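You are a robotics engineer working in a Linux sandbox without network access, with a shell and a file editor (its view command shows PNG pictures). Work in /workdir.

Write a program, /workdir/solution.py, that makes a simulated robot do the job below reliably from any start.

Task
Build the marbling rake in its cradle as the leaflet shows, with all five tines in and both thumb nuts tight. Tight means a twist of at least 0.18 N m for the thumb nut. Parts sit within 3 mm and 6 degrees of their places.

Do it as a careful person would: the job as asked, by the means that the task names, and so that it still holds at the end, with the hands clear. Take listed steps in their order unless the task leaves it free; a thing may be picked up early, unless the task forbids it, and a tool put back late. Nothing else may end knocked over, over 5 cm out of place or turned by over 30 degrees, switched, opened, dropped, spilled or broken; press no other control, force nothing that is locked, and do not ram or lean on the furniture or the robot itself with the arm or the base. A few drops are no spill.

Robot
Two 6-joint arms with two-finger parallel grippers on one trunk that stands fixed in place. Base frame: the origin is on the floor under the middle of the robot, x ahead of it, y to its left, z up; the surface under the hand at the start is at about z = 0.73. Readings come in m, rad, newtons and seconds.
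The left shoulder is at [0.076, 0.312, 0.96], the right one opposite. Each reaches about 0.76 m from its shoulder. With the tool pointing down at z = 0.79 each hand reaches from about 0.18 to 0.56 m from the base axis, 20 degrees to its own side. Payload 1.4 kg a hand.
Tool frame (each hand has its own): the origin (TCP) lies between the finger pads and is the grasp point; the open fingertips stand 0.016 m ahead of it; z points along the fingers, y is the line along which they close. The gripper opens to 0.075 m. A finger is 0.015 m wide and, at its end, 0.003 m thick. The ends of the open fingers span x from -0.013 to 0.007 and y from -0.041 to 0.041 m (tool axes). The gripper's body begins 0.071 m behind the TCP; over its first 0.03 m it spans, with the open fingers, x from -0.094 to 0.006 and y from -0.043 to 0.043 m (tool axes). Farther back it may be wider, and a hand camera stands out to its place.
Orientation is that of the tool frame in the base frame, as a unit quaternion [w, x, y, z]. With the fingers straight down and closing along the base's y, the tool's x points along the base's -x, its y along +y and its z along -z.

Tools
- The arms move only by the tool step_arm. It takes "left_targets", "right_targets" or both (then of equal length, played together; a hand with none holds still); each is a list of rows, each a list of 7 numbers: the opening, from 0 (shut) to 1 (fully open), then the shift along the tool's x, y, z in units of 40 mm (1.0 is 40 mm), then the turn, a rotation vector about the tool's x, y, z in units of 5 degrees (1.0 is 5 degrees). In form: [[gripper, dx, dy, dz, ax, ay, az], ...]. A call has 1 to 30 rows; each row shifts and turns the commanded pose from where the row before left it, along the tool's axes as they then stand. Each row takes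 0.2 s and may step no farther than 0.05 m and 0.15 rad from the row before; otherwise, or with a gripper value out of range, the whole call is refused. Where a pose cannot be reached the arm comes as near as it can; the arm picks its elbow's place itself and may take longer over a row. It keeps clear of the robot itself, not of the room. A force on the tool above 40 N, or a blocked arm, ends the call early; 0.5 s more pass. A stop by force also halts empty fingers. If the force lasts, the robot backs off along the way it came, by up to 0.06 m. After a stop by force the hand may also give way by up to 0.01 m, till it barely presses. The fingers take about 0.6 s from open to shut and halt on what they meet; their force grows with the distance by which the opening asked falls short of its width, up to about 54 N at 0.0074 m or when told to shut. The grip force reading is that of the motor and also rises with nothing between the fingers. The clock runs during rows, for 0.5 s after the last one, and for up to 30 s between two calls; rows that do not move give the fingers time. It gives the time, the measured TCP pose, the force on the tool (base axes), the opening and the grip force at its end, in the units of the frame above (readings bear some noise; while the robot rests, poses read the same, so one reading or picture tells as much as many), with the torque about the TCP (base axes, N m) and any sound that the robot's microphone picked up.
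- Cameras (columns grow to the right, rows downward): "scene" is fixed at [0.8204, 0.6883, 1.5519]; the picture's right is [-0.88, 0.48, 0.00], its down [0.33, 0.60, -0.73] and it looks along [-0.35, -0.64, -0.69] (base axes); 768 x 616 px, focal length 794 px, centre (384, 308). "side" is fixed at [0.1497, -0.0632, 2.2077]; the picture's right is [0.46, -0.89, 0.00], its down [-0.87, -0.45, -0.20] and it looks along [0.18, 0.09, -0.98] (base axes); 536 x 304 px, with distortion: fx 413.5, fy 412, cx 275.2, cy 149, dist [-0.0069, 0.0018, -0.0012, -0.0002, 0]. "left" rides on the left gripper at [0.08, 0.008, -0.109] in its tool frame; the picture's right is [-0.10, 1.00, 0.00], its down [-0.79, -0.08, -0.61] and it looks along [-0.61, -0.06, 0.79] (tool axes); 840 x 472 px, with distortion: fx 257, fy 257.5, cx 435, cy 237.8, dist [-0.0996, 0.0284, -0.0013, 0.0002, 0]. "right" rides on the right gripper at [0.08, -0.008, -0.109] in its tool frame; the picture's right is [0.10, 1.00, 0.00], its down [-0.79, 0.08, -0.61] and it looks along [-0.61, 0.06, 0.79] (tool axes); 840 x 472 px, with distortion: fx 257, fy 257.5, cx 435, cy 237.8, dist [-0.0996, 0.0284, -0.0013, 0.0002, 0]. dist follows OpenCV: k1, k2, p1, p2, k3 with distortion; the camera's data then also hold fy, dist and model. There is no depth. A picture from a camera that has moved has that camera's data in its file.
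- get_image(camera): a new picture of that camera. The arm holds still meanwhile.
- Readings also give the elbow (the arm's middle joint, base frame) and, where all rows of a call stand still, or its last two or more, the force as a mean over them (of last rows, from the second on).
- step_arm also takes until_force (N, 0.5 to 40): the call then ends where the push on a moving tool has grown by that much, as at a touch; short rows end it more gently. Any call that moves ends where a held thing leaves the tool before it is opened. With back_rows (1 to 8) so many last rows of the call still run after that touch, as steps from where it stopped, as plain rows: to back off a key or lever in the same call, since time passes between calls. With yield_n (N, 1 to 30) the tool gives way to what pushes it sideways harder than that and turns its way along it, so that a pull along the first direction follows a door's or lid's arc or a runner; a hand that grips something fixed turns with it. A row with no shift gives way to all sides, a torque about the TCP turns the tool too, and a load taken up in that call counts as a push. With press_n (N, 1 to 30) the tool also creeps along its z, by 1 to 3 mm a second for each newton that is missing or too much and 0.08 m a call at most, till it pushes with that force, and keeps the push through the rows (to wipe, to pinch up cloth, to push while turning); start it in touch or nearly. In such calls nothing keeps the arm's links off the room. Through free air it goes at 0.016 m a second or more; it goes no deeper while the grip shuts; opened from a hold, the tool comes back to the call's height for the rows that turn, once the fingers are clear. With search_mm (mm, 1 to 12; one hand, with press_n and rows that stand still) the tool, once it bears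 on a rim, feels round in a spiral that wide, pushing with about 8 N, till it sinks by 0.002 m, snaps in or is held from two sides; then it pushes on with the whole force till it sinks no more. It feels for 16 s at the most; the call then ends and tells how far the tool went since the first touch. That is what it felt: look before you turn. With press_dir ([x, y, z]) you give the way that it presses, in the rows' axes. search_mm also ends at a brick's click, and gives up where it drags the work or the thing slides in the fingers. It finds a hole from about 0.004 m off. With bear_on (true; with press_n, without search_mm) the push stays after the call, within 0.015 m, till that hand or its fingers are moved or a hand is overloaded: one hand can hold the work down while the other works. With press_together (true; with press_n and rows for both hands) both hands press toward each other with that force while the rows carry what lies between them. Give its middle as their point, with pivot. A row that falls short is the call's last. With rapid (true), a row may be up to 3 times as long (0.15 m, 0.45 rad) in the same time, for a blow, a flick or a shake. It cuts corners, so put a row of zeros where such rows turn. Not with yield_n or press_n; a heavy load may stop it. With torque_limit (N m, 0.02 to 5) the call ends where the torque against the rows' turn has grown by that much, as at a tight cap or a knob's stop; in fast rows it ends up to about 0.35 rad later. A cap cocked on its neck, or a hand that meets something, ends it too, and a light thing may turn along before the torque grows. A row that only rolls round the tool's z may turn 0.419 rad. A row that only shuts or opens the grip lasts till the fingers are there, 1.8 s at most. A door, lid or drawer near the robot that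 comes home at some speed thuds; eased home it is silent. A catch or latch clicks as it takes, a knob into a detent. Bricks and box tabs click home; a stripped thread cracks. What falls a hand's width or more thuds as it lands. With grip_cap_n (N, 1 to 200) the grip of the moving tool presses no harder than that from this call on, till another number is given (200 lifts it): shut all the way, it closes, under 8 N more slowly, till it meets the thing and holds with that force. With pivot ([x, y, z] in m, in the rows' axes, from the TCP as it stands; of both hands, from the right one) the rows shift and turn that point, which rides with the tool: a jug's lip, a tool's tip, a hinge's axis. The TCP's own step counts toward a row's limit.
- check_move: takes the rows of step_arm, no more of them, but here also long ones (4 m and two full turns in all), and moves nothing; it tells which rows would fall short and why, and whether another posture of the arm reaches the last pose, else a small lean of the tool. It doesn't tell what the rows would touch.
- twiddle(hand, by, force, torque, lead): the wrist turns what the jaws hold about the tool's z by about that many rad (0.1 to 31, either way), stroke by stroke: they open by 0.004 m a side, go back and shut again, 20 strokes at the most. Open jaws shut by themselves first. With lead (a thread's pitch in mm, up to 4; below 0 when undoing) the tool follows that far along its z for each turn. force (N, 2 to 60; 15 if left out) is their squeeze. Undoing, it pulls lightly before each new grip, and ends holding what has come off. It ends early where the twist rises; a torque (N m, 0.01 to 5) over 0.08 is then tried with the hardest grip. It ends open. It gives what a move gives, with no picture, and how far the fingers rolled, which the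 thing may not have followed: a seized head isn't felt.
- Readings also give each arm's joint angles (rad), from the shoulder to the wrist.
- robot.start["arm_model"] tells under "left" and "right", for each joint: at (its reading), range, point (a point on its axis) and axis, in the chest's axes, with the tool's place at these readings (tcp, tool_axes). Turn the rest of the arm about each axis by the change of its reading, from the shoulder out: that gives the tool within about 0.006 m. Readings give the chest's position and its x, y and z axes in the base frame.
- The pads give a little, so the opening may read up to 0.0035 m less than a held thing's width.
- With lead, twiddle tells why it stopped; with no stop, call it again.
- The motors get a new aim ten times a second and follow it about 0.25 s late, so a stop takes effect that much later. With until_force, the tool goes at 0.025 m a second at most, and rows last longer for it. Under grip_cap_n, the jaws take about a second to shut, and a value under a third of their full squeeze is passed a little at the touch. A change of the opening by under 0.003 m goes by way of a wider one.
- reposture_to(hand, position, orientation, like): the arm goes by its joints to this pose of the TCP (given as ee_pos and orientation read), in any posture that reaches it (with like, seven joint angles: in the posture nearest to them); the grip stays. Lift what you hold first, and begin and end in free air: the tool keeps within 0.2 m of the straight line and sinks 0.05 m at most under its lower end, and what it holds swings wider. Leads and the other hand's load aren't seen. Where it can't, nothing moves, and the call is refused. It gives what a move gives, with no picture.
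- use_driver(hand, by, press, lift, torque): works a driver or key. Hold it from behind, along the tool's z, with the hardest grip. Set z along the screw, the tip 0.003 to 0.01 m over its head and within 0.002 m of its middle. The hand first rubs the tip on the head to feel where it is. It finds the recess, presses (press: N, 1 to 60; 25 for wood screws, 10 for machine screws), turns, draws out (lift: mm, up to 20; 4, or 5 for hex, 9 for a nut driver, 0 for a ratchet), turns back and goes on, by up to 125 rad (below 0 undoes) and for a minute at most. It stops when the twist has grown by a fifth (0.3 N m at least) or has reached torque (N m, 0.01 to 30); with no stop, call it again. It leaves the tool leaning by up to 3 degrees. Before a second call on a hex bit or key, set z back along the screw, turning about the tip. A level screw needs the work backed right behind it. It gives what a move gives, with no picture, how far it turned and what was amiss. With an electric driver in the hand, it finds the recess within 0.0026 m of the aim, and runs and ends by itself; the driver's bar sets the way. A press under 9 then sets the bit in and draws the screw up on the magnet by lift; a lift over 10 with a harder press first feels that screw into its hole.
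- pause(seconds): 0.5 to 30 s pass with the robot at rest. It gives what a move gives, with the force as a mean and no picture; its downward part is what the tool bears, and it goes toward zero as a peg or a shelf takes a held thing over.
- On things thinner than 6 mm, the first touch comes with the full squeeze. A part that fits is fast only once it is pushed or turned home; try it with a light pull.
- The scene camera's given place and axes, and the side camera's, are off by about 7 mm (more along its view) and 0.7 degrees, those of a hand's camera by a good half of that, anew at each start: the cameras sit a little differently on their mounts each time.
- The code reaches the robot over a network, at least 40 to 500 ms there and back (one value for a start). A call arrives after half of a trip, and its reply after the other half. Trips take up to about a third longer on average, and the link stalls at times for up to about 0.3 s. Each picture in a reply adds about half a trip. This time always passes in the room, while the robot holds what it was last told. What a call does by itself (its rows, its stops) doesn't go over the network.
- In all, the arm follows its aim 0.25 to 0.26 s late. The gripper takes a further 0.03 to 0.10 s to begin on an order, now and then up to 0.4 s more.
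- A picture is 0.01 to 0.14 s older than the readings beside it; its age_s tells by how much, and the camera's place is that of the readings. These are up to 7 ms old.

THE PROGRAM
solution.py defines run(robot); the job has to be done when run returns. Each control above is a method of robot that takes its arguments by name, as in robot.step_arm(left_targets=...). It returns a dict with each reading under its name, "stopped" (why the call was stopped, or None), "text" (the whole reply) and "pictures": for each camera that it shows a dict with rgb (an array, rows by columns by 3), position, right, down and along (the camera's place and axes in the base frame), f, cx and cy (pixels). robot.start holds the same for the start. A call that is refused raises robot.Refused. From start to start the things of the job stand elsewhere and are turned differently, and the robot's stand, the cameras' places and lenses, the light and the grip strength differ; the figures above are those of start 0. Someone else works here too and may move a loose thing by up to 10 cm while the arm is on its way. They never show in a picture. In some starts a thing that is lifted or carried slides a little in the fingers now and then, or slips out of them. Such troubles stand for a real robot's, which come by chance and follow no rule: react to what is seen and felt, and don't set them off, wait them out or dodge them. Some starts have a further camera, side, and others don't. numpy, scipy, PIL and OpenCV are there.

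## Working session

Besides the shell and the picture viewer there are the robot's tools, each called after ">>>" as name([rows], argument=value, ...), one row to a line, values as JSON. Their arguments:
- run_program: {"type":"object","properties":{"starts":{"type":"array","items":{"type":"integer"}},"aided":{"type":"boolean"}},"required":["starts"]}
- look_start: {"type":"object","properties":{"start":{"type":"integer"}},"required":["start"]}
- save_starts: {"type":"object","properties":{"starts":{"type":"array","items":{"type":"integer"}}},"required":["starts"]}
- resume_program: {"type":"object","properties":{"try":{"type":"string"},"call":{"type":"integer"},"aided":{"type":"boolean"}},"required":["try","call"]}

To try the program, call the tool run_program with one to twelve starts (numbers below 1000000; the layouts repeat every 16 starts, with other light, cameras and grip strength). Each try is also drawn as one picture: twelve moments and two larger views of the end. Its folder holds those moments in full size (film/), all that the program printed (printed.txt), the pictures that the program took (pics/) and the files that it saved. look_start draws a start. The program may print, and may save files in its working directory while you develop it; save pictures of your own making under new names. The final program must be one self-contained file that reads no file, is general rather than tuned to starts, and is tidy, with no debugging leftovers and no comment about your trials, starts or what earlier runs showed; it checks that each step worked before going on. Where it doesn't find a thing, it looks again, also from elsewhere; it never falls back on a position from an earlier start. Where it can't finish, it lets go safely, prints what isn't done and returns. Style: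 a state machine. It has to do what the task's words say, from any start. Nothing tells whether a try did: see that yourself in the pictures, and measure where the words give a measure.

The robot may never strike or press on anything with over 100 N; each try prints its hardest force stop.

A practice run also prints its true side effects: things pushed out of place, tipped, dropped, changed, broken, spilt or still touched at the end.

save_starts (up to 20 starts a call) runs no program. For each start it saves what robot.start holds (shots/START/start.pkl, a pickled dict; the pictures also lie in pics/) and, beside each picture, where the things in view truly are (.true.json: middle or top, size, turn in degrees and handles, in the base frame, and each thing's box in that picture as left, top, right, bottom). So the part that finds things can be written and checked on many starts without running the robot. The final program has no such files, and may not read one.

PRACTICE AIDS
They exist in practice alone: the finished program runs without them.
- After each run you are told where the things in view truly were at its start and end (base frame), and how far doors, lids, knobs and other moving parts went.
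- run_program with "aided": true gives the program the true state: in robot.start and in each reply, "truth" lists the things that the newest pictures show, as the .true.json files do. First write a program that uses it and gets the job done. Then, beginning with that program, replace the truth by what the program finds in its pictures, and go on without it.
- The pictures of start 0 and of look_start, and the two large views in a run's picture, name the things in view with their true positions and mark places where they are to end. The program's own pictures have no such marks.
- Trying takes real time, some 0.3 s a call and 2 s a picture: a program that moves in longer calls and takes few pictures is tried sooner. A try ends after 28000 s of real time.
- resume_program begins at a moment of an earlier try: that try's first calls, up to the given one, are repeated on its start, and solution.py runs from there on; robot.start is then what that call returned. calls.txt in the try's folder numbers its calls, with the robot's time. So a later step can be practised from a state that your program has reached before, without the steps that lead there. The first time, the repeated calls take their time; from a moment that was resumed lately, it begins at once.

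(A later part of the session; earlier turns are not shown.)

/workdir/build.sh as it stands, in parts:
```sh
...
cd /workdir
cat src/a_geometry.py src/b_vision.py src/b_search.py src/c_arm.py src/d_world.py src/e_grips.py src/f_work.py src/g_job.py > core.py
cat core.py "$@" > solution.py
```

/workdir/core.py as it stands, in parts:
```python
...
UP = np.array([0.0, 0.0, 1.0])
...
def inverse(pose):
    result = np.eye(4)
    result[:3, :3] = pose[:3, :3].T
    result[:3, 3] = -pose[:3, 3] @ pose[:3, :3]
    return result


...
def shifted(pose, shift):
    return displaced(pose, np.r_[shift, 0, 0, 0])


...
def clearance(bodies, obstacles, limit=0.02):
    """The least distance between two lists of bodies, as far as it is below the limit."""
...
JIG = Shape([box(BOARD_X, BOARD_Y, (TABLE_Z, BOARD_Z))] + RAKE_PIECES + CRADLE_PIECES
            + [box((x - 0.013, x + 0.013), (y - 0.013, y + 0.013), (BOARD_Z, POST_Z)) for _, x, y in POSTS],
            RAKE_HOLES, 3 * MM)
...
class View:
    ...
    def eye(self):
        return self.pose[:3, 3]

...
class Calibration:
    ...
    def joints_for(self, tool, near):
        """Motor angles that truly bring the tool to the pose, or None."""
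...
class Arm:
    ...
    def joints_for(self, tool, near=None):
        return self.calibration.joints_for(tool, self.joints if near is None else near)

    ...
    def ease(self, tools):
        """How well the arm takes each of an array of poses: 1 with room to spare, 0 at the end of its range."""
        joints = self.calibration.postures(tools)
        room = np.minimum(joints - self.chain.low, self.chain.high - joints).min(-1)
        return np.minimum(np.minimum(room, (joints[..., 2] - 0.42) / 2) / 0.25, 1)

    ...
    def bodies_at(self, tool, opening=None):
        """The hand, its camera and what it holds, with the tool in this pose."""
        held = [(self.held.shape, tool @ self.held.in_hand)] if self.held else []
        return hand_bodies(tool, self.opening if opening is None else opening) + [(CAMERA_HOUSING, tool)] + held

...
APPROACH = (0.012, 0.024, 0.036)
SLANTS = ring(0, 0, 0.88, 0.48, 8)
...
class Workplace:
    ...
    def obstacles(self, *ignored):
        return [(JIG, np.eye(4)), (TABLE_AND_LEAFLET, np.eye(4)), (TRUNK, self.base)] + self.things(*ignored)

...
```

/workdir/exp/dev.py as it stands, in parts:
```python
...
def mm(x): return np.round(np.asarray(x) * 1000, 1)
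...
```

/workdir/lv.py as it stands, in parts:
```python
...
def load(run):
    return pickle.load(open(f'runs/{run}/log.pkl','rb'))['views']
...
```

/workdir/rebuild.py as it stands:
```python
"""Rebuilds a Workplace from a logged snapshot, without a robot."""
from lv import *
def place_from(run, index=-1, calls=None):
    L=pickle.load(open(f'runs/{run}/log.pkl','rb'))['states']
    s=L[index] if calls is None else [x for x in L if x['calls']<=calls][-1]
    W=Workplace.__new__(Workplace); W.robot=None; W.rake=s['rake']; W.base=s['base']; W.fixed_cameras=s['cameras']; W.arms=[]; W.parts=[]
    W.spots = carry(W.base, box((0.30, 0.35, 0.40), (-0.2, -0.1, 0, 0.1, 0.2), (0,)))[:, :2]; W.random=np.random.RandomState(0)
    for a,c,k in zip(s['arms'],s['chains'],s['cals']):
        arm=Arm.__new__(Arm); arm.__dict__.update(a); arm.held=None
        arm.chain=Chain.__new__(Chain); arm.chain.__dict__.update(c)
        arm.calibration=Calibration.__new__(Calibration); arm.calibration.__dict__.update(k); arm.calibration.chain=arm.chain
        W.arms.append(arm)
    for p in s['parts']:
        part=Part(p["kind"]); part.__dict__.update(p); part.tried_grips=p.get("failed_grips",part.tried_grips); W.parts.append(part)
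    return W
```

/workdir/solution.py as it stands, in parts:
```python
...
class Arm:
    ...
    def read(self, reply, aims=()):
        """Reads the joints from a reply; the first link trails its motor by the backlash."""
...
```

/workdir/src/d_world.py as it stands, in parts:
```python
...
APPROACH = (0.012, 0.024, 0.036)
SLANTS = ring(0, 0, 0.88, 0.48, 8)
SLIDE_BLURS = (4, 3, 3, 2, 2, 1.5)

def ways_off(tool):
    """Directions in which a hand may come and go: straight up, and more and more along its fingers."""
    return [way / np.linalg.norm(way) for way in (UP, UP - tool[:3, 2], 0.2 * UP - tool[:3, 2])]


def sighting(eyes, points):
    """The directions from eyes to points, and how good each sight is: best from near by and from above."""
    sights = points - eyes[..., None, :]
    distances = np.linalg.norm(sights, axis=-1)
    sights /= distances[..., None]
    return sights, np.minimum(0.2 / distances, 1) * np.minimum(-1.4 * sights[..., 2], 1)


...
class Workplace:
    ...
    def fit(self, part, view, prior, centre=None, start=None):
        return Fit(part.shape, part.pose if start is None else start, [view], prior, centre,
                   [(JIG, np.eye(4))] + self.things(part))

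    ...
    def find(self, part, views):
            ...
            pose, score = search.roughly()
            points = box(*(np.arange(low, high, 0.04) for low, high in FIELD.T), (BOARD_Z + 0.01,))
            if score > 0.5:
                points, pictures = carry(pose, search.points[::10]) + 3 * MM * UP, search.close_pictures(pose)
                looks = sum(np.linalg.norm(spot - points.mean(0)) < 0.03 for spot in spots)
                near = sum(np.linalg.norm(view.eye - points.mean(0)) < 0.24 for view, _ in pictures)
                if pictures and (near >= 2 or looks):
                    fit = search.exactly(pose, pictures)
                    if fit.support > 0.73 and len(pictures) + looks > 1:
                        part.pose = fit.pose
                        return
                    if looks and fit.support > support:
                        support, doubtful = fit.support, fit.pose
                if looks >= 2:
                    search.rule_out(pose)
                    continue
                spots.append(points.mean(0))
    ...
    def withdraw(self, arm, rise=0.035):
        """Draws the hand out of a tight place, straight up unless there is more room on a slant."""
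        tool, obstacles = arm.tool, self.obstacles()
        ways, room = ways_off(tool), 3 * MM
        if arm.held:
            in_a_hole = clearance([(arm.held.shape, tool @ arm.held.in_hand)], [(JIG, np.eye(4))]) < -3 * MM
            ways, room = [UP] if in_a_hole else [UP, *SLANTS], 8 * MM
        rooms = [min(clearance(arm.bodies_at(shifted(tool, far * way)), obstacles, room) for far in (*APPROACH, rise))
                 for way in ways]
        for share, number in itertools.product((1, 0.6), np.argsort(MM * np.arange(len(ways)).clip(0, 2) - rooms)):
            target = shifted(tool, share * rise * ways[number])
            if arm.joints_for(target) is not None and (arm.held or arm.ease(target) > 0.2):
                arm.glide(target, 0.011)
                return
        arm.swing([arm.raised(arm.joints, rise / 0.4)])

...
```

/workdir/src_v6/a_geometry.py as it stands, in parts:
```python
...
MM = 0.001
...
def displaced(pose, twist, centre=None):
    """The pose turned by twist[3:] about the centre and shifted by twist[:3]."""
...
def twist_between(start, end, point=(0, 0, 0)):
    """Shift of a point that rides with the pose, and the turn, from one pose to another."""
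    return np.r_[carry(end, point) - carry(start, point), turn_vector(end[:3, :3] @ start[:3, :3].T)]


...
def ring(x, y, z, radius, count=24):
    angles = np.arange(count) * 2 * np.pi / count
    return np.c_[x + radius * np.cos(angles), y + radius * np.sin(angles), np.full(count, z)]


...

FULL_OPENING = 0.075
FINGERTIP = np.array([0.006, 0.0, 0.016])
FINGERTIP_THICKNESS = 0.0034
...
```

>>> run_program(starts=[66,82,98,114,130,146,64,65,69,72])

```text
start 66: the program ran to its end; ended at 294 s after 115 calls; force stops 0; side effects: none; picture: runs/029_start66/film.png
truly, at the start (base frame, m): round tine middle [0.47, 0.17, 0.775], turned -90.0 degrees; round tine middle [0.47, 0.115, 0.775], turned -90.0 degrees; round tine middle [0.47, -0.27, 0.775], turned -90.0 degrees; flat tine middle [0.53, 0.145, 0.775], turned -90.0 degrees; flat tine middle [0.47, -0.215, 0.775], turned -90.0 degrees; handle bar middle [0.615, -0.05, 0.765], turned -90.0 degrees; thumb nut middle [0.438, -0.119, 0.749], turned 86.0 degrees; thumb nut middle [0.537, -0.013, 0.749], turned -120.0 degrees; rake head middle [0.505, -0.05, 0.804], turned -90.0 degrees; purple poured coaster middle [0.515, 0.495, 0.734], turned -86.0 degrees; rake parts board middle [0.54, -0.05, 0.761], turned -90.0 degrees
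truly, at the end (base frame, m): round tine middle [0.504, 0.002, 0.777], turned -60.0 degrees; round tine middle [0.47, 0.115, 0.775], turned -90.0 degrees; round tine middle [0.47, -0.27, 0.775], turned -90.0 degrees; flat tine middle [0.53, 0.145, 0.775], turned -90.0 degrees; flat tine middle [0.47, -0.215, 0.775], turned -90.0 degrees; handle bar middle [0.615, -0.05, 0.765], turned -90.0 degrees; thumb nut middle [0.438, -0.119, 0.749], turned 86.0 degrees; thumb nut middle [0.35, -0.093, 0.738], turned -158.0 degrees; rake head middle [0.504, -0.05, 0.804], turned -90.0 degrees; rake parts board middle [0.54, -0.05, 0.761], turned -90.0 degrees; rake leaflet middle [0.81, -0.108, 0.863], turned -88.0 degrees; orange poured coaster middle [0.525, -0.59, 0.734], turned -93.0 degrees
  main
    job.run()
    ~~~~~~~^^
  File "solution.py", line 2061, in run
    state = steps[state]()
  File "solution.py", line 2451, in choose
    if n >= self.end: raise RuntimeError('dev limit: enough')
                      ^^^^^^^^^^^^^^^^^^^^^^^^^^^^^^^^^^^^^^^
RuntimeError: dev limit: enough
 calls 115 time 475

start 82: the program ran to its end; ended at 178 s after 85 calls; force stops 0; side effects: none; picture: runs/029_start82/film.png
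truly, at the start (base frame, m): round tine middle [0.47, 0.17, 0.775], turned -90.0 degrees; round tine middle [0.47, 0.115, 0.775], turned -90.0 degrees; round tine middle [0.47, -0.27, 0.775], turned -90.0 degrees; flat tine middle [0.53, 0.145, 0.775], turned -90.0 degrees; flat tine middle [0.47, -0.215, 0.775], turned -90.0 degrees; handle bar middle [0.615, -0.05, 0.765], turned -90.0 degrees; thumb nut middle [0.438, -0.119, 0.749], turned 86.0 degrees; thumb nut middle [0.537, -0.013, 0.749], turned -120.0 degrees; rake head middle [0.505, -0.05, 0.804], turned -90.0 degrees; rake parts board middle [0.54, -0.05, 0.761], turned -90.0 degrees
truly, at the end (base frame, m): round tine middle [0.505, 0.001, 0.777], turned -75.0 degrees; round tine middle [0.47, 0.115, 0.775], turned -90.0 degrees; round tine middle [0.47, -0.27, 0.775], turned -90.0 degrees; flat tine middle [0.53, 0.145, 0.775], turned -90.0 degrees; flat tine middle [0.47, -0.215, 0.775], turned -90.0 degrees; handle bar middle [0.615, -0.05, 0.765], turned -90.0 degrees; thumb nut middle [0.438, -0.119, 0.749], turned 86.0 degrees; thumb nut middle [0.357, -0.1, 0.738], turned -145.0 degrees; rake head middle [0.504, -0.051, 0.804], turned -90.0 degrees; rake parts board middle [0.54, -0.05, 0.761], turned -90.0 degrees; rake leaflet middle [0.81, -0.108, 0.863], turned -88.0 degrees; orange poured coaster middle [0.525, -0.59, 0.734], turned -93.0 degrees
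  main
    job.run()
    ~~~~~~~^^
  File "solution.py", line 2061, in run
    state = steps[state]()
  File "solution.py", line 2451, in choose
    if n >= self.end: raise RuntimeError('dev limit: enough')
                      ^^^^^^^^^^^^^^^^^^^^^^^^^^^^^^^^^^^^^^^
RuntimeError: dev limit: enough
 calls 85 time 366

start 98: the program ran to its end; ended at 185 s after 88 calls; force stops 0; side effects: none; picture: runs/029_start98/film.png
truly, at the start (base frame, m): round tine middle [0.47, 0.17, 0.775], turned -90.0 degrees; round tine middle [0.47, 0.115, 0.775], turned -90.0 degrees; round tine middle [0.47, -0.27, 0.775], turned -90.0 degrees; flat tine middle [0.53, 0.145, 0.775], turned -90.0 degrees; flat tine middle [0.47, -0.215, 0.775], turned -90.0 degrees; handle bar middle [0.615, -0.05, 0.765], turned -90.0 degrees; thumb nut middle [0.438, -0.119, 0.749], turned 86.0 degrees; thumb nut middle [0.537, -0.013, 0.749], turned -120.0 degrees; rake head middle [0.505, -0.05, 0.804], turned -90.0 degrees; rake parts board middle [0.54, -0.05, 0.761], turned -90.0 degrees
truly, at the end (base frame, m): round tine middle [0.506, 0.002, 0.777], turned -90.0 degrees; round tine middle [0.47, 0.115, 0.775], turned -90.0 degrees; round tine middle [0.47, -0.27, 0.775], turned -90.0 degrees; flat tine middle [0.53, 0.145, 0.775], turned -90.0 degrees; flat tine middle [0.47, -0.215, 0.775], turned -90.0 degrees; handle bar middle [0.615, -0.05, 0.765], turned -90.0 degrees; thumb nut middle [0.438, -0.119, 0.749], turned 86.0 degrees; thumb nut middle [0.354, -0.109, 0.738], turned -60.0 degrees; rake head middle [0.505, -0.05, 0.804], turned -90.0 degrees; rake parts board middle [0.54, -0.05, 0.761], turned -90.0 degrees; rake leaflet middle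 [0.81, -0.108, 0.863], turned -88.0 degrees; orange poured coaster middle [0.525, -0.59, 0.734], turned -93.0 degrees
  main
    job.run()
    ~~~~~~~^^
  File "solution.py", line 2061, in run
    state = steps[state]()
  File "solution.py", line 2451, in choose
    if n >= self.end: raise RuntimeError('dev limit: enough')
                      ^^^^^^^^^^^^^^^^^^^^^^^^^^^^^^^^^^^^^^^
RuntimeError: dev limit: enough
 calls 88 time 366

start 114: the program ran to its end; ended at 296 s after 106 calls; force stops 0; side effects: none; picture: runs/029_start114/film.png
truly, at the start (base frame, m): round tine middle [0.47, 0.17, 0.775], turned -90.0 degrees; round tine middle [0.47, 0.115, 0.775], turned -90.0 degrees; round tine middle [0.47, -0.27, 0.775], turned -90.0 degrees; flat tine middle [0.53, 0.145, 0.775], turned -90.0 degrees; flat tine middle [0.47, -0.215, 0.775], turned -90.0 degrees; handle bar middle [0.615, -0.05, 0.765], turned -90.0 degrees; thumb nut middle [0.438, -0.119, 0.749], turned 86.0 degrees; thumb nut middle [0.537, -0.013, 0.749], turned -120.0 degrees; rake head middle [0.505, -0.05, 0.804], turned -90.0 degrees; purple poured coaster middle [0.515, 0.495, 0.734], turned -86.0 degrees; rake parts board middle [0.54, -0.05, 0.761], turned -90.0 degrees
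truly, at the end (base frame, m): round tine middle [0.505, 0.002, 0.777], turned -75.0 degrees; round tine middle [0.47, 0.115, 0.775], turned -90.0 degrees; round tine middle [0.47, -0.27, 0.775], turned -90.0 degrees; flat tine middle [0.53, 0.145, 0.775], turned -90.0 degrees; flat tine middle [0.47, -0.215, 0.775], turned -90.0 degrees; handle bar middle [0.615, -0.05, 0.765], turned -90.0 degrees; thumb nut middle [0.438, -0.119, 0.749], turned 86.0 degrees; thumb nut middle [0.351, -0.102, 0.738], turned -13.0 degrees; rake head middle [0.505, -0.05, 0.804], turned -90.0 degrees; rake parts board middle [0.54, -0.05, 0.761], turned -90.0 degrees; rake leaflet middle [0.81, -0.108, 0.863], turned -88.0 degrees; orange poured coaster middle [0.525, -0.59, 0.734], turned -93.0 degrees
  main
    job.run()
    ~~~~~~~^^
  File "solution.py", line 2061, in run
    state = steps[state]()
  File "solution.py", line 2451, in choose
    if n >= self.end: raise RuntimeError('dev limit: enough')
                      ^^^^^^^^^^^^^^^^^^^^^^^^^^^^^^^^^^^^^^^
RuntimeError: dev limit: enough
 calls 106 time 477

start 130: the program ran to its end; ended at 172 s after 79 calls; force stops 0; side effects: none; picture: runs/029_start130/film.png
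truly, at the start (base frame, m): round tine middle [0.47, 0.17, 0.775], turned -90.0 degrees; round tine middle [0.47, 0.115, 0.775], turned -90.0 degrees; round tine middle [0.47, -0.27, 0.775], turned -90.0 degrees; flat tine middle [0.53, 0.145, 0.775], turned -90.0 degrees; flat tine middle [0.47, -0.215, 0.775], turned -90.0 degrees; handle bar middle [0.615, -0.05, 0.765], turned -90.0 degrees; thumb nut middle [0.438, -0.119, 0.749], turned 86.0 degrees; thumb nut middle [0.537, -0.013, 0.749], turned -120.0 degrees; rake head middle [0.505, -0.05, 0.804], turned -90.0 degrees; purple poured coaster middle [0.515, 0.495, 0.734], turned -86.0 degrees; rake parts board middle [0.54, -0.05, 0.761], turned -90.0 degrees
truly, at the end (base frame, m): round tine middle [0.505, 0.002, 0.777], turned -75.0 degrees; round tine middle [0.47, 0.115, 0.775], turned -90.0 degrees; round tine middle [0.47, -0.27, 0.775], turned -90.0 degrees; flat tine middle [0.53, 0.145, 0.775], turned -90.0 degrees; flat tine middle [0.47, -0.215, 0.775], turned -90.0 degrees; handle bar middle [0.615, -0.05, 0.765], turned -90.0 degrees; thumb nut middle [0.438, -0.119, 0.749], turned 86.0 degrees; thumb nut middle [0.344, -0.105, 0.738], turned -45.0 degrees; rake head middle [0.505, -0.05, 0.804], turned -90.0 degrees; rake parts board middle [0.54, -0.05, 0.761], turned -90.0 degrees; rake leaflet middle [0.81, -0.108, 0.863], turned -88.0 degrees; orange poured coaster middle [0.525, -0.59, 0.734], turned -93.0 degrees
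  main
    job.run()
    ~~~~~~~^^
  File "solution.py", line 2061, in run
    state = steps[state]()
  File "solution.py", line 2451, in choose
    if n >= self.end: raise RuntimeError('dev limit: enough')
                      ^^^^^^^^^^^^^^^^^^^^^^^^^^^^^^^^^^^^^^^
RuntimeError: dev limit: enough
 calls 79 time 339

start 146: the program ran to its end; ended at 207 s after 91 calls; force stops 0; side effects: none; picture: runs/029_start146/film.png
truly, at the start (base frame, m): round tine middle [0.47, 0.17, 0.775], turned -90.0 degrees; round tine middle [0.47, 0.115, 0.775], turned -90.0 degrees; round tine middle [0.47, -0.27, 0.775], turned -90.0 degrees; flat tine middle [0.53, 0.145, 0.775], turned -90.0 degrees; flat tine middle [0.47, -0.215, 0.775], turned -90.0 degrees; handle bar middle [0.615, -0.05, 0.765], turned -90.0 degrees; thumb nut middle [0.438, -0.119, 0.749], turned 86.0 degrees; thumb nut middle [0.537, -0.013, 0.749], turned -120.0 degrees; rake head middle [0.505, -0.05, 0.804], turned -90.0 degrees; purple poured coaster middle [0.515, 0.495, 0.734], turned -86.0 degrees; rake parts board middle [0.54, -0.05, 0.761], turned -90.0 degrees
truly, at the end (base frame, m): round tine middle [0.505, 0.001, 0.777], turned -90.0 degrees; round tine middle [0.47, 0.115, 0.775], turned -90.0 degrees; round tine middle [0.47, -0.27, 0.775], turned -90.0 degrees; flat tine middle [0.53, 0.145, 0.775], turned -90.0 degrees; flat tine middle [0.47, -0.215, 0.775], turned -90.0 degrees; handle bar middle [0.615, -0.05, 0.765], turned -90.0 degrees; thumb nut middle [0.438, -0.119, 0.749], turned 86.0 degrees; thumb nut middle [0.343, -0.006, 0.738], turned -10.0 degrees; rake head middle [0.505, -0.05, 0.804], turned -90.0 degrees; rake parts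 board middle [0.54, -0.05, 0.761], turned -90.0 degrees; rake leaflet middle [0.81, -0.108, 0.863], turned -88.0 degrees; orange poured coaster middle [0.525, -0.59, 0.734], turned -93.0 degrees
  main
    job.run()
    ~~~~~~~^^
  File "solution.py", line 2061, in run
    state = steps[state]()
  File "solution.py", line 2451, in choose
    if n >= self.end: raise RuntimeError('dev limit: enough')
                      ^^^^^^^^^^^^^^^^^^^^^^^^^^^^^^^^^^^^^^^
RuntimeError: dev limit: enough
 calls 91 time 392

start 64: the program ran to its end; ended at 747 s after 408 calls; force stops 0; side effects: none; picture: runs/029_start64/film.png
truly, at the start (base frame, m): round tine middle [0.52, 0.22, 0.775], turned -90.0 degrees; round tine middle [0.52, 0.165, 0.775], turned -90.0 degrees; round tine middle [0.52, -0.22, 0.775], turned -90.0 degrees; flat tine middle [0.58, 0.195, 0.775], turned -90.0 degrees; flat tine middle [0.52, -0.165, 0.775], turned -90.0 degrees; handle bar middle [0.708, 0.154, 0.765], turned 96.0 degrees; thumb nut middle [0.47, 0.301, 0.738], turned 100.0 degrees; thumb nut middle [0.51, -0.082, 0.749], turned -36.0 degrees; orange poured coaster middle [0.575, -0.54, 0.734], turned -93.0 degrees; purple poured coaster middle [0.565, 0.545, 0.734], turned -86.0 degrees
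truly, at the end (base frame, m): round tine middle [0.556, 0.052, 0.777], turned -57.0 degrees; round tine middle [0.555, 0.0, 0.777], turned -83.0 degrees; round tine middle [0.555, -0.052, 0.777], turned -102.0 degrees; flat tine middle [0.555, 0.026, 0.777], turned -90.0 degrees; flat tine middle [0.555, -0.026, 0.777], turned -90.0 degrees; handle bar middle [0.555, 0.0, 0.833], turned 90.0 degrees; thumb nut middle [0.555, 0.078, 0.835], turned 43.0 degrees; thumb nut middle [0.51, -0.082, 0.749], turned -36.0 degrees; rake head middle [0.555, 0.0, 0.804], turned -90.0 degrees; rake parts board middle [0.59, 0.0, 0.761], turned -90.0 degrees; rake leaflet middle [0.868, -0.045, 0.863], turned -86.0 degrees; orange poured coaster middle [0.575, -0.54, 0.734], turned -93.0 degrees
Setback: the thumb nut is not where it was
  main
    job.run()
    ~~~~~~~^^
  File "solution.py", line 2061, in run
    state = steps[state]()
  File "solution.py", line 2451, in choose
    if n >= self.end: raise RuntimeError('dev limit: enough')
                      ^^^^^^^^^^^^^^^^^^^^^^^^^^^^^^^^^^^^^^^
RuntimeError: dev limit: enough
 calls 408 time 1108

start 65: the program ran to its end; ended at 520 s after 353 calls; force stops 0; side effects: none; picture: runs/029_start65/film.png
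truly, at the start (base frame, m): round tine middle [0.47, 0.22, 0.775], turned -90.0 degrees; round tine middle [0.47, 0.165, 0.775], turned -90.0 degrees; round tine middle [0.47, -0.22, 0.775], turned -90.0 degrees; flat tine middle [0.53, 0.195, 0.775], turned -90.0 degrees; flat tine middle [0.47, -0.165, 0.775], turned -90.0 degrees; handle bar middle [0.582, 0.034, 0.765], turned 75.0 degrees; thumb nut middle [0.405, 0.202, 0.743], turned 62.0 degrees; thumb nut middle [0.653, -0.055, 0.749], turned -38.0 degrees; purple poured coaster middle [0.515, 0.545, 0.734], turned -86.0 degrees; orange poured coaster middle [0.525, -0.54, 0.734], turned -93.0 degrees
truly, at the end (base frame, m): round tine middle [0.506, 0.052, 0.777], turned 146.0 degrees; round tine middle [0.505, -0.001, 0.777], turned -29.0 degrees; round tine middle [0.505, -0.052, 0.777], turned -79.0 degrees; flat tine middle [0.505, 0.026, 0.777], turned -90.0 degrees; flat tine middle [0.505, -0.026, 0.777], turned -90.0 degrees; handle bar middle [0.505, -0.001, 0.833], turned 90.0 degrees; thumb nut middle [0.506, 0.078, 0.835], turned -101.0 degrees; thumb nut middle [0.653, -0.055, 0.749], turned -38.0 degrees; rake head middle [0.505, 0.0, 0.804], turned -90.0 degrees; rake parts board middle [0.54, 0.0, 0.761], turned -90.0 degrees; rake leaflet middle [0.824, 0.071, 0.863], turned -88.0 degrees; purple poured coaster middle [0.515, 0.545, 0.734], turned -86.0 degrees
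  main
    job.run()
    ~~~~~~~^^
  File "solution.py", line 2061, in run
    state = steps[state]()
  File "solution.py", line 2451, in choose
    if n >= self.end: raise RuntimeError('dev limit: enough')
                      ^^^^^^^^^^^^^^^^^^^^^^^^^^^^^^^^^^^^^^^
RuntimeError: dev limit: enough
 calls 353 time 827

start 69: the program ran to its end; ended at 646 s after 367 calls; force stops 0; side effects: none; picture: runs/029_start69/film.png
truly, at the start (base frame, m): round tine middle [0.47, 0.07, 0.775], turned -90.0 degrees; round tine middle [0.47, 0.015, 0.775], turned -90.0 degrees; round tine middle [0.47, -0.37, 0.775], turned -90.0 degrees; flat tine middle [0.53, 0.045, 0.775], turned -90.0 degrees; flat tine middle [0.47, -0.315, 0.775], turned -90.0 degrees; handle bar middle [0.604, -0.38, 0.765], turned 99.0 degrees; thumb nut middle [0.526, -0.018, 0.749], turned 50.0 degrees; thumb nut middle [0.442, -0.102, 0.749], turned 135.0 degrees; rake head middle [0.505, -0.15, 0.804], turned -90.0 degrees; purple poured coaster middle [0.515, 0.395, 0.734], turned -86.0 degrees; rake parts board middle [0.54, -0.15, 0.761], turned -90.0 degrees
truly, at the end (base frame, m): round tine middle [0.506, -0.099, 0.777], turned -34.0 degrees; round tine middle [0.505, -0.151, 0.777], turned -79.0 degrees; round tine middle [0.505, -0.203, 0.777], turned 170.0 degrees; flat tine middle [0.506, -0.125, 0.777], turned -92.0 degrees; flat tine middle [0.505, -0.177, 0.777], turned -91.0 degrees; handle bar middle [0.505, -0.15, 0.833], turned 90.0 degrees; thumb nut middle [0.506, -0.073, 0.835], turned 74.0 degrees; thumb nut middle [0.442, -0.102, 0.749], turned 135.0 degrees; rake head middle [0.506, -0.151, 0.804], turned -90.0 degrees; rake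 parts board middle [0.54, -0.15, 0.761], turned -90.0 degrees; rake leaflet middle [0.803, -0.204, 0.863], turned -92.0 degrees
  main
    job.run()
    ~~~~~~~^^
  File "solution.py", line 2061, in run
    state = steps[state]()
  File "solution.py", line 2451, in choose
    if n >= self.end: raise RuntimeError('dev limit: enough')
                      ^^^^^^^^^^^^^^^^^^^^^^^^^^^^^^^^^^^^^^^
RuntimeError: dev limit: enough
 calls 367 time 989

start 72: the program ran to its end; ended at 669 s after 363 calls; force stops 0; side effects: none; picture: runs/029_start72/film.png
truly, at the start (base frame, m): round tine middle [0.52, 0.27, 0.775], turned -90.0 degrees; round tine middle [0.52, 0.215, 0.775], turned -90.0 degrees; round tine middle [0.52, -0.17, 0.775], turned -90.0 degrees; flat tine middle [0.58, 0.245, 0.775], turned -90.0 degrees; flat tine middle [0.52, -0.115, 0.775], turned -90.0 degrees; handle bar middle [0.448, -0.027, 0.754], turned -92.0 degrees; thumb nut middle [0.438, 0.1, 0.738], turned 118.0 degrees; thumb nut middle [0.433, -0.159, 0.738], turned -137.0 degrees; rake head middle [0.555, 0.05, 0.804], turned -90.0 degrees; orange poured coaster middle [0.575, -0.49, 0.734], turned -93.0 degrees; rake parts board middle [0.59, 0.05, 0.761], turned -90.0 degrees
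truly, at the end (base frame, m): round tine middle [0.555, 0.102, 0.777], turned -65.0 degrees; round tine middle [0.555, 0.05, 0.777], turned -57.0 degrees; round tine middle [0.555, -0.002, 0.777], turned -101.0 degrees; flat tine middle [0.555, 0.076, 0.777], turned -90.0 degrees; flat tine middle [0.555, 0.024, 0.777], turned -90.0 degrees; handle bar middle [0.555, 0.049, 0.833], turned -90.0 degrees; thumb nut middle [0.555, 0.128, 0.835], turned 62.0 degrees; thumb nut middle [0.433, -0.159, 0.738], turned -137.0 degrees; rake head middle [0.555, 0.05, 0.804], turned -90.0 degrees; rake parts board middle [0.59, 0.05, 0.761], turned -90.0 degrees; rake leaflet middle [0.857, 0.06, 0.863], turned -95.0 degrees; orange poured coaster middle [0.575, -0.49, 0.734], turned -93.0 degrees
  main
    job.run()
    ~~~~~~~^^
  File "solution.py", line 2061, in run
    state = steps[state]()
  File "solution.py", line 2451, in choose
    if n >= self.end: raise RuntimeError('dev limit: enough')
                      ^^^^^^^^^^^^^^^^^^^^^^^^^^^^^^^^^^^^^^^
RuntimeError: dev limit: enough
 calls 363 time 977
```

```bash
cd /workdir; for s in 66 82 98 114 130 146; do echo "-- $s"; grep -E "exact|plan|measure_grip|rake|RESEAT|Setback" runs/029_start$s/dev.txt | cut -c1-110 | head -16; done; for s in 64 65 69 72; do echo "-- $s"; grep -E "KNOCK|  rake|RESEAT|Setback|== FIT|SOUND|STOP" runs/029_start$s/dev.txt | awk '/rake \[/{r=$0; n++; if(n==1) f=$0; next} {if(n) {print f; if(n>1) print r, "(" n ")"}; n=0; print}' | cut -c1-100; done
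```

```text
-- 66
   exact handle [109.2   0.2 743. ] tilt 1 0.88/466 n 2
   exact nut [-67.1 -69.1 741.2] tilt 0 0.89/176 n 3
   exact nut [ 33.   36.9 741.1] tilt 3 0.88/96 n 2
   plan worth=0.05 right g 179 heading 9 lean 22 side 18 fitting False
   exact nut [ 29.1  45.1 753.5] tilt 45 0.00/0 n 1
     rake [-1.2 -0.3  8.1 -1.1 -0.2  2.5]
25 r measure_grip c62 0.65  [-0.4 -0.1 -0.7] held 0.60 [ 0.   0.1 -0.  -0.1  0.3  0.4] at [ 31.6  36.2 770.4]
== RESEAT thumb nut c72 t395
     rake [-4.7 -0.3 11.7 -1.   0.1  2.3]
30 l reseat_rake c76 0.68  [ 0.3 -0.5  0.4] 
     rake [-5.7 -0.  12.4 -0.   0.5  1.2]
     rake [-5.6 -0.1 12.4  0.1  0.5  1.2]
     rake [-0.1 -0.3 -0.   0.4 -0.3 -0. ]
33 l reseat_rake c89 0.93  [-0.2  0.4 -0.6] 
   plan worth=0.96 left g 44 heading 0 lean 40 side 0 fitting True
39 l measure_grip c102 0.95  [-0.4  0.3 -0.1] held 0.97 [ 0.2 -0.2 -0.   4.3  2.5 -3.5] at [-36.1 221.  855.9]
-- 82
   exact handle [110.   -0.2 740.9] tilt 1 0.90/457 n 2
   exact nut [-67.2 -69.  741.2] tilt 1 0.89/174 n 3
   exact nut [ 32.7  37.4 741.5] tilt 3 0.86/95 n 2
   plan worth=0.03 right g 191 heading 11 lean 26 side 20 fitting False
   exact nut [ 16.9  42.8 751.8] tilt 38 0.00/0 n 1
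18 r measure_grip c46 0.87  [0.6 0.3 0.3] held 0.71 [0.2 1.1 0.1 3.4 3.  2.1] at [ 47.8  37.6 771.1]
   plan worth=0.96 left g 44 heading 0 lean 40 side 0 fitting True
28 l measure_grip c69 0.89  [-0.4  0.3 -0.5] held 0.92 [ 0.  -0.1  0.   2.8 -0.2 -2.2] at [-34.8 219.7 854.2]
-- 98
   exact handle [109.8   0.  741.3] tilt 1 0.89/412 n 2
   exact nut [-67.3 -68.8 741.3] tilt 1 0.89/174 n 3
   exact nut [ 32.5  37.1 742.9] tilt 3 0.77/93 n 2
   plan worth=0.11 right g 178 heading 7 lean 24 side 20 fitting False
   exact nut [ 32.7  50.2 750.5] tilt 48 0.00/0 n 1
19 r measure_grip c52 0.89  [0.1 0.3 0.4] held 0.91 [  0.8   0.2  -0.3  -9.3 105.4   3. ] at [ 41.5  23.7 768.
   plan worth=0.96 left g 44 heading 0 lean 40 side 0 fitting True
28 l measure_grip c73 0.91  [-0.4 -0.  -0.9] held 0.96 [ 0.1 -0.1  0.   0.1  0.7 -0.1] at [-36.7 221.1 856. ]
-- 114
   exact handle [110.5  -0.4 740.7] tilt 2 0.72/380 n 2
   exact handle [110.5  -0.3 740.7] tilt 2 0.71/553 n 3
   exact handle [110.5  -0.3 740.6] tilt 2 0.73/541 n 3
   exact nut [-67.4 -68.9 741.2] tilt 1 0.84/182 n 3
   exact nut [ 32.5  36.8 741.1] tilt 1 0.80/148 n 3
   plan worth=0.01 right g 191 heading 11 lean 24 side 18 fitting False
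   exact nut [ 27.4  45.  758.1] tilt 45 1.00/6 n 1
25 r measure_grip c62 0.88  [0.4 0.4 0.3] held 0.84 [ 1.   1.6 -2.3 -1.  35.4  3.9] at [ 41.   26.  770.5]
   plan worth=0.96 left g 44 heading 0 lean 40 side 0 fitting True
34 l measure_grip c85 0.94  [-0.4  0.1 -0.5] held 0.95 [ 0.1 -0.1 -0.   0.9  2.  -0.8] at [-36.3 219.8 856.1]
-- 130
   exact handle [109.2  -0.9 743.2] tilt 1 0.83/409 n 2
   exact nut [-67.2 -68.9 741.2] tilt 0 0.91/175 n 3
   exact nut [ 31.4  34.1 745.4] tilt 8 0.73/100 n 2
   plan worth=0.03 right g 203 heading 6 lean 21 side 11 fitting False
   exact nut [ 28.   37.6 759.9] tilt 43 0.00/0 n 1
17 r measure_grip c42 0.90  [0.7 0.2 0.5] held 0.34 [-0.1 -0.1 -0.  -0.9 -0.4  0.1] at [ 49.3  33.4 776.4]
   plan worth=0.96 left g 44 heading 0 lean 40 side 0 fitting True
26 l measure_grip c63 0.92  [-0.7 -0.  -0.8] held 0.94 [ 0.  -0.1 -0.   1.8  1.4 -1.5] at [-36.  220.2 856.2]
-- 146
   exact handle [109.5  -0.9 742.9] tilt 2 0.80/428 n 2
   exact nut [-67.2 -69.  741.2] tilt 0 0.86/186 n 3
   exact nut [ 32.9  36.  741.2] tilt 4 0.80/99 n 2
   plan worth=0.07 right g 191 heading 6 lean 23 side 15 fitting False
   exact nut [ 27.2  39.4 762.3] tilt 39 1.00/6 n 1
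19 r measure_grip c53 0.89  [0.2 0.3 0.9] held 0.37 [-0.2  0.2 -0.2 -2.   0.8  1.1] at [ 47.9  36.6 770. ]
   plan worth=0.96 left g 44 heading 0 lean 40 side 0 fitting True
28 l measure_grip c76 0.92  [-0.2 -0.1  0.5] held 0.89 [ 0.  -0.   0.   4.5 -0.2 -3.5] at [-35.1 220.  856.2]
-- 64
   KNOCKED 0.078 (-0.003, np.float64(0.003), 0)
== FIT round tine c57 t287
== FIT round tine c96 t366
   KNOCKED -0.078 (-0.006, 0, 0)
== FIT round tine c149 t466
== FIT flat tine c186 t547
   KNOCKED -0.078 (-0.003, np.float64(-0.003), 0)
== FIT flat tine c230 t651
   KNOCKED -0.078 (0.006, 0, 0)
== FIT handle bar c276 t767
     rake [-1.4 -0.2  3.3  1.3 -0.1 10.1]
     rake [0.3 0.2 0.  0.5 0.2 0. ] (3)
   KNOCKED -0.078 (0.006, 0, 0)
Setback: the thumb nut is not where it was
== FIT thumb nut c363 t1011
-- 65
   KNOCKED -0.078 (0.006, 0, 0)
== FIT round tine c56 t241
== FIT round tine c84 t297
   KNOCKED 0.078 (0.006, 0, 0)
== FIT round tine c122 t370
== FIT flat tine c160 t432
   KNOCKED -0.078 (-0.006, 0, 0)
== FIT flat tine c218 t534
     rake [ 0.5  0.2  3.1 -0.3  0.4 11.3]
     rake [ 0.1  0.3  2.8 -1.5  0.5 11.4] (6)
== RESEAT flat tine c231 t563
     rake [ 0.9  0.3  2.2 -1.7  0.6 11.5]
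     rake [ 0.1 -0.5  0.1  0.1 -0.5  0.1] (4)
   KNOCKED 0.078 (-0.006, 0, 0)
     rake [-0.1 -0.7 11.1  1.  -0.4  2.4]
== FIT handle bar c281 t665
     rake [ 0.2 -0.6 10.8  0.8 -0.4  2.8]
     rake [ 0.7 -1.1 11.   1.4 -0.8  2.3] (6)
== RESEAT handle bar c294 t693
     rake [ 0.6 -0.7 11.3  1.1 -0.4  2.7]
     rake [ 0.5 -0.1  0.  -0.3 -0.1  0. ] (4)
   KNOCKED -0.078 (0, np.float64(-0.004), 0)
== FIT thumb nut c339 t791
-- 69
   KNOCKED 0.078 (0.006, 0, 0)
== FIT round tine c58 t278
     rake [ 1.3 -1.  11.1 -0.7 -0.7  2.3]
     rake [ 0.6 -0.9 10.9 -0.8 -0.7  2.5] (7)
== RESEAT round tine c74 t324
     rake [ 0.7 -1.2 10.7 -0.8 -1.   2.5]
     rake [-0.2 -0.1  0.   0.3 -0.1  0. ] (3)
== FIT round tine c103 t388
   KNOCKED -0.078 (0, np.float64(-0.004), 0)
== FIT round tine c148 t470
== FIT flat tine c175 t531
   KNOCKED 0.078 (0.006, 0, 0)
     rake [ 3.1 -0.3 11.9  0.1  0.   1.8]
     rake [ 3.3  0.  11.8  0.7  0.4  1.6] (3)
== FIT flat tine c215 t626
     rake [ 2.9 -0.7 11.9 -0.4 -0.4  2.1]
     rake [ 2.1 -0.9 11.7 -0.5 -0.6  2.2] (8)
== RESEAT flat tine c236 t677
     rake [ 2.4 -1.4 11.4 -0.2 -1.   1.8]
     rake [ 0.4  0.1  0.   0.2  0.1 -0. ] (3)
   KNOCKED 0.078 (-0.006, 0, 0)
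== FIT handle bar c277 t773
   KNOCKED 0.078 (-0.006, 0, 0)
== FIT thumb nut c323 t889
-- 72
   KNOCKED -0.078 (-0.006, 0, 0)
== FIT round tine c59 t279
     rake [ 1.   0.4  2.8  0.5  0.6 11.1]
     rake [1.3 0.1 0.1 1.  0.1 0. ] (6)
== FIT round tine c86 t354
   KNOCKED 0.078 (0, np.float64(0.004), 0)
== FIT round tine c128 t439
== FIT flat tine c156 t510
   KNOCKED 0.078 (-0.003, np.float64(0.003), 0)
== FIT flat tine c202 t616
   KNOCKED -0.078 (-0.003, np.float64(-0.003), 0)
     rake [ 1.2  0.3  2.9  3.   0.5 10.7]
     rake [ 1.5  0.5  2.5 -1.4  0.8 11.3] (4)
== FIT handle bar c251 t731
     rake [ 1.5  0.5  2.4  0.9  0.7 10.6]
     rake [ 0.5 -0.2  0.  -0.2 -0.2  0. ] (6)
   KNOCKED 0.078 (0, np.float64(0.004), 0)
== FIT thumb nut c318 t877
```

```bash
cd /workdir && cat > t38.py <<'E'
from rebuild import *
import sys
for run in sys.argv[1:]:
    ds=load(run); k=[i for i,d in enumerate(ds) if d['tag']=='measure_grip'][0]; d=ds[k-1]
    W=place_from(run,calls=d['call']); arm=[a for a in W.arms if a.side==d['side']][0]
    arm.joints=d['joints']; arm.calibration.state=d['state']; arm.opening=d['opening']
    for p,(kk,pose) in zip(W.parts,d['parts']): p.pose=pose
    nut=min(W.parts[6:],key=lambda p:np.linalg.norm(p.pose[:3,3]-arm.tool[:3,3])); arm.held=nut; nut.in_hand=inverse(arm.tool)@nut.pose
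    tool=arm.tool; obs=W.obstacles()
    print(run,'nut',mm(nut.pose[:3,3]),'hole',mm(clearance([(nut.shape,nut.pose)],[(JIG,np.eye(4))])),'ease',arm.ease(tool), 'after',mm(ds[k]['tool'][:3,3]-tool[:3,3]))
    for way in [UP,*SLANTS]:
        print(way,[[int(mm(clearance([b],obs,.012))) for b in arm.bodies_at(shifted(tool,far*way))] for far in APPROACH],'%.2f'%arm.ease(shifted(tool,.035*way)),arm.joints_for(shifted(tool,.035*way)) is not None)
E
python t38.py 029_start66 029_start98
```

```text
029_start66 nut [ 33.   36.9 741.1] hole -0.4 ease 0.3756902474881846 after [-1.  -0.6 29.2]
[0. 0. 1.] [[6, 9, 12, 12, 9], [8, 11, 12, 12, 1], [10, 12, 12, 12, 1]] 0.18 True
[0.48 0.   0.88] [[10, 12, 12, 12, 10], [12, 12, 12, 12, 12], [12, 12, 12, 12, 12]] -0.36 False
[0.34 0.34 0.88] [[8, 12, 12, 12, 10], [6, 12, 12, 12, 9], [11, 12, 12, 12, 8]] -0.36 False
[0.   0.48 0.88] [[5, 9, 12, 12, 10], [1, 11, 12, 12, 1], [1, 12, 12, 12, 0]] -0.36 False
[-0.34  0.34  0.88] [[2, 5, 12, 12, 10], [1, 4, 12, 12, 0], [0, 2, 12, 12, -7]] 0.48 True
[-0.48  0.    0.88] [[1, 4, 12, 12, 10], [-1, 1, 12, 12, 0], [-4, -1, 12, 12, -7]] 0.77 True
[-0.34 -0.34  0.88] [[2, 5, 12, 12, 10], [1, 4, 12, 12, 0], [0, 2, 12, 12, -7]] 0.78 True
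[-0.   -0.48  0.88] [[5, 9, 12, 12, 10], [7, 11, 12, 12, 1], [10, 12, 12, 12, 1]] 0.49 True
[ 0.34 -0.34  0.88] [[9, 12, 12, 12, 10], [12, 12, 12, 12, 9], [12, 12, 12, 12, 12]] -0.36 False
029_start98 nut [ 32.5  37.1 742.9] hole 1.5 ease 0.6311345350669241 after [ 10.1 -13.4  25.8]
[0. 0. 1.] [[3, 5, 12, 12, 7], [5, 7, 12, 12, 1], [7, 9, 12, 12, 1]] 0.50 True
[0.48 0.   0.88] [[8, 10, 12, 12, 9], [12, 12, 12, 12, 12], [12, 12, 12, 12, 12]] -0.35 False
[0.34 0.34 0.88] [[6, 8, 12, 12, 8], [5, 12, 12, 12, 9], [9, 12, 12, 12, 8]] -0.35 False
[0.   0.48 0.88] [[3, 5, 12, 12, 8], [1, 7, 12, 12, 1], [-1, 9, 12, 12, 0]] 0.24 True
[-0.34  0.34  0.88] [[0, 2, 12, 12, 8], [-1, 0, 12, 12, -1], [-2, -1, 12, 12, -7]] 0.72 True
[-0.48  0.    0.88] [[-1, 0, 12, 12, 8], [-3, -2, 12, 12, -2], [-6, -5, 12, 12, -7]] 0.96 True
[-0.34 -0.34  0.88] [[0, 2, 12, 12, 8], [-1, 0, 12, 12, -1], [-2, -1, 12, 12, -7]] 0.96 True
[-0.   -0.48  0.88] [[3, 5, 12, 12, 8], [5, 7, 12, 12, 1], [7, 9, 12, 12, 1]] 0.72 True
[ 0.34 -0.34  0.88] [[6, 8, 12, 12, 8], [12, 12, 12, 12, 9], [12, 12, 12, 12, 12]] 0.24 True
```

```bash
cd /workdir && python - <<'E'
def sub(f,a,b):
    s=open(f).read(); assert s.count(a)==1,(f,a,s.count(a)); open(f,'w').write(s.replace(a,b))
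s=open('src/d_world.py').read()
a=s.index('        ways, room = ways_off(tool), 3 * MM'); b=s.index('            if arm.joints_for(target) is not None and (arm.held')
s=s[:a]+'''        if not arm.held:
            twists, room = [np.r_[way, 0, 0, 0] for way in ways_off(tool)], 3 * MM
        else:
            in_a_hole = clearance([(arm.held.shape, tool @ arm.held.in_hand)], [(JIG, np.eye(4))]) < -3 * MM
            twists, room = [np.r_[UP, 0, 0, 0]] + ([] if in_a_hole else slants_off(tool)), 8 * MM
        rooms = [min(clearance(arm.bodies_at(displaced(tool, far * twist)), obstacles, room)
                     for far in (*APPROACH, rise)) for twist in twists]
        for share, number in itertools.product((1, 0.6), np.argsort(MM * np.arange(len(twists)).clip(0, 2) - rooms)):
            target = displaced(tool, share * rise * twists[number])
'''+s[b:]
open('src/d_world.py','w').write(s)
sub('src/d_world.py','SLANTS = ring(0, 0, 0.88, 0.48, 8)\n','')
sub('src/d_world.py','''def sighting(eyes, points):''','''def slants_off(tool):
    """Twists per metre that lift the tool and swing it aside about the wrist, so that the arm needs no more reach."""
    return [np.r_[aside + 0.88 * UP, np.cross(tool[:3, 2], aside) / HAND_LENGTH] for aside in ring(0, 0, 0, 0.48, 8)]


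def sighting(eyes, points):''')
sub('src/a_geometry.py','FULL_OPENING = 0.075\n','FULL_OPENING, HAND_LENGTH = 0.075, 0.22\n')
sub('src/d_world.py','''                    if fit.support > 0.73 and len(pictures) + looks > 1:''','''                    if fit.support > (0.68 if fit.count > 150 else 0.73) and len(pictures) + looks > 1:''')
sub('t38.py','''    for way in [UP,*SLANTS]:
        print(way,[[int(mm(clearance([b],obs,.012))) for b in arm.bodies_at(shifted(tool,far*way))] for far in APPROACH],'%.2f'%arm.ease(shifted(tool,.035*way)),arm.joints_for(shifted(tool,.035*way)) is not None)''','''    arm.glide=lambda t,s: print('   chosen',mm(twist_between(tool,t)),'ease %.2f'%arm.ease(t),[[int(mm(clearance([b],obs,.012))) for b in arm.bodies_at(displaced(tool,f*twist_between(tool,t)))] for f in (.15,.33,.66,1)])
    W.withdraw(arm)''')
E
./build.sh; awk 'length>120' solution.py; python t38.py 029_start66 029_start98 029_start82 029_start114 029_start130 029_start146 028_start83; sed -n '/def withdraw/,/def let_go/p' solution.py; cut -c1-140 runs/029_start66/dev.txt | sed -n 22,50p
```

```text
029_start66 nut [ 33.   36.9 741.1] hole -0.4 ease 0.3756902474881846 after [-1.  -0.6 29.2]
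   chosen [ 16.8   0.   30.8   0.  -70.5 -26. ] ease 0.28 [[7, 8, 12, 12, 4], [10, 12, 12, 12, 9], [12, 12, 12, 12, 12], [12, 12, 12, 12, 12]]
029_start98 nut [ 32.5  37.1 742.9] hole 1.5 ease 0.6311345350669241 after [ 10.1 -13.4  25.8]
   chosen [ 16.8   0.   30.8   0.  -69.7 -28.1] ease 0.56 [[4, 6, 12, 12, 6], [8, 9, 12, 12, 9], [12, 12, 12, 12, 12], [12, 12, 12, 12, 12]]
029_start82 nut [ 32.7  37.4 741.5] hole 0.1 ease 0.9434563457010928 after [15.5 -0.7 29.4]
   chosen [ 16.8   0.   30.8  -0.  -68.2 -29.4] ease 0.88 [[3, 7, 12, 12, 4], [7, 10, 12, 12, 10], [12, 12, 12, 12, 12], [12, 12, 12, 12, 12]]
029_start114 nut [ 32.5  36.8 741.1] hole -0.2 ease 0.6963985237234006 after [ 10.3 -11.3  27.2]
   chosen [ 16.8   0.   30.8   0.  -69.8 -26.7] ease 0.62 [[4, 8, 12, 12, 4], [7, 11, 12, 12, 9], [12, 12, 12, 12, 12], [12, 12, 12, 12, 12]]
029_start130 nut [ 31.4  34.1 745.4] hole 3.1 ease 0.7987497880413764 after [17.8 -0.5 31. ]
   chosen [ 16.8   0.   30.8   0.  -71.4 -16.4] ease 0.71 [[3, 5, 12, 12, 7], [7, 8, 12, 12, 7], [12, 12, 12, 12, 12], [12, 12, 12, 12, 12]]
029_start146 nut [ 32.9  36.  741.2] hole -0.4 ease 0.9335336069866692 after [15.2  0.6 28.5]
   chosen [ 16.8   0.   30.8   0.  -70.1 -21.2] ease 0.86 [[5, 6, 12, 12, 4], [9, 9, 12, 12, 9], [12, 12, 12, 12, 12], [12, 12, 12, 12, 12]]
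028_start83 nut [ 51.2  78.  744.6] hole 3.4 ease 0.5962108050641818 after [-1.5  0.7 30.3]
   chosen [ 0.  0. 35.  0.  0.  0.] ease 0.46 [[5, 4, 12, 12, 8], [8, 7, 12, 12, 9], [10, 10, 12, 12, 9], [12, 12, 12, 12, 9]]
    def withdraw(self, arm, rise=0.035):
        """Draws the hand out of a tight place, straight up unless there is more room on a slant."""
        tool, obstacles = arm.tool, self.obstacles()
        if not arm.held:
            twists, room = [np.r_[way, 0, 0, 0] for way in ways_off(tool)], 3 * MM
        else:
            in_a_hole = clearance([(arm.held.shape, tool @ arm.held.in_hand)], [(JIG, np.eye(4))]) < -3 * MM
            twists, room = [np.r_[UP, 0, 0, 0]] + ([] if in_a_hole else slants_off(tool)), 8 * MM
        rooms = [min(clearance(arm.bodies_at(displaced(tool, far * twist)), obstacles, room)
                     for far in (*APPROACH, rise)) for twist in twists]
        for share, number in itertools.product((1, 0.6), np.argsort(MM * np.arange(len(twists)).clip(0, 2) - rooms)):
            target = displaced(tool, share * rise * twists[number])
            if arm.joints_for(target) is not None and (arm.held or arm.ease(target) > 0.2):
                arm.glide(target, 0.011)
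                return
        arm.swing([arm.raised(arm.joints, rise / 0.4)])

    def let_go(self, arm, spare, rise=0.035):
18 l look_at c44 0.94  [0.4 0.8 0.1] 
   exact nut [ 33.   36.9 741.1] tilt 3 0.88/96 n 2
== CHOOSE None c44 t287
== TAKE thumb nut c44 t314
   plan worth=0.05 right g 179 heading 9 lean 22 side 18 fitting False
19 r pick_up c48 0.93  [-0.2  0.  -1.2] 
     measure handle 0.99/195 [ 1.   0.  -2.1 19.5 -3.   8.7] at [110.2   0.2 740.9]
     measure nut 0.00/0 [0. 0. 0. 0. 0. 0.] at [-67.1 -69.1 741.2]
     measure nut 0.00/0 [0. 0. 0. 0. 0. 0.] at [ 33.   36.9 741.1]
   exact nut [ 29.1  45.1 753.5] tilt 45 0.00/0 n 1
20 r align c51 0.91  [ 0.   0.2 -0.5] 
     measure nut 0.00/0 [0. 0. 0. 0. 0. 0.] at [ 33.   36.9 741.1]
21 r align c53 0.91  [0.1 0.2 0.4] 
     measure nut 0.00/0 [0. 0. 0. 0. 0. 0.] at [ 33.   36.9 741.1]
22 r align c56 0.92  [-0.4  0.3  0.3] 
     measure nut 0.00/0 [0. 0. 0. 0. 0. 0.] at [ 33.   36.9 741.1]
23 r align c58 0.91  [ 0.2 -0.5 -0.4] 
     measure nut 0.00/0 [0. 0. 0. 0. 0. 0.] at [ 33.   36.9 741.1]
24 r pick_up c60 0.91  [ 0.2  0.  -0.2] 
     measure nut 0.00/0 [0. 0. 0. 0. 0. 0.] at [ 33.   36.9 741.1]
     rake [-1.2 -0.3  8.1 -1.1 -0.2  2.5]
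25 r measure_grip c62 0.65  [-0.4 -0.1 -0.7] held 0.60 [ 0.   0.1 -0.  -0.1  0.3  0.4] at [ 31.6  36.2 770.4]
== CARRY thumb nut c62 t361
== LAY_DOWN thumb nut c62 t361
26 r put_down c65 0.82  [-1.7  1.3  1.6] held 0.79 [ 0.2  0.2  0.   0.6 -3.6 -0.7] at [-160.6  -41.7  758.2]
27 r align c67 0.80  [ 1.  -1.3 -0.2] held 0.79 [ 0.1 -0.  -0.1  0.  -2.9 -1. ] at [-157.3  -45.5  736.1]
28 r put_down c69 0.80  [-0.  -0.   0.1] held 0.79 [ 0.  -0.  -0.1  0.4 -1.4 -0.6] at [-156.1  -43.   730.6]
29 r put_down c72 0.81  [-0.1 -0.2 -0.2] 
     measure nut 0.83/66 [ 0.2  0.2  0.5 -0.  -0.7  0.6] at [-155.9  -42.9  730.5]
```

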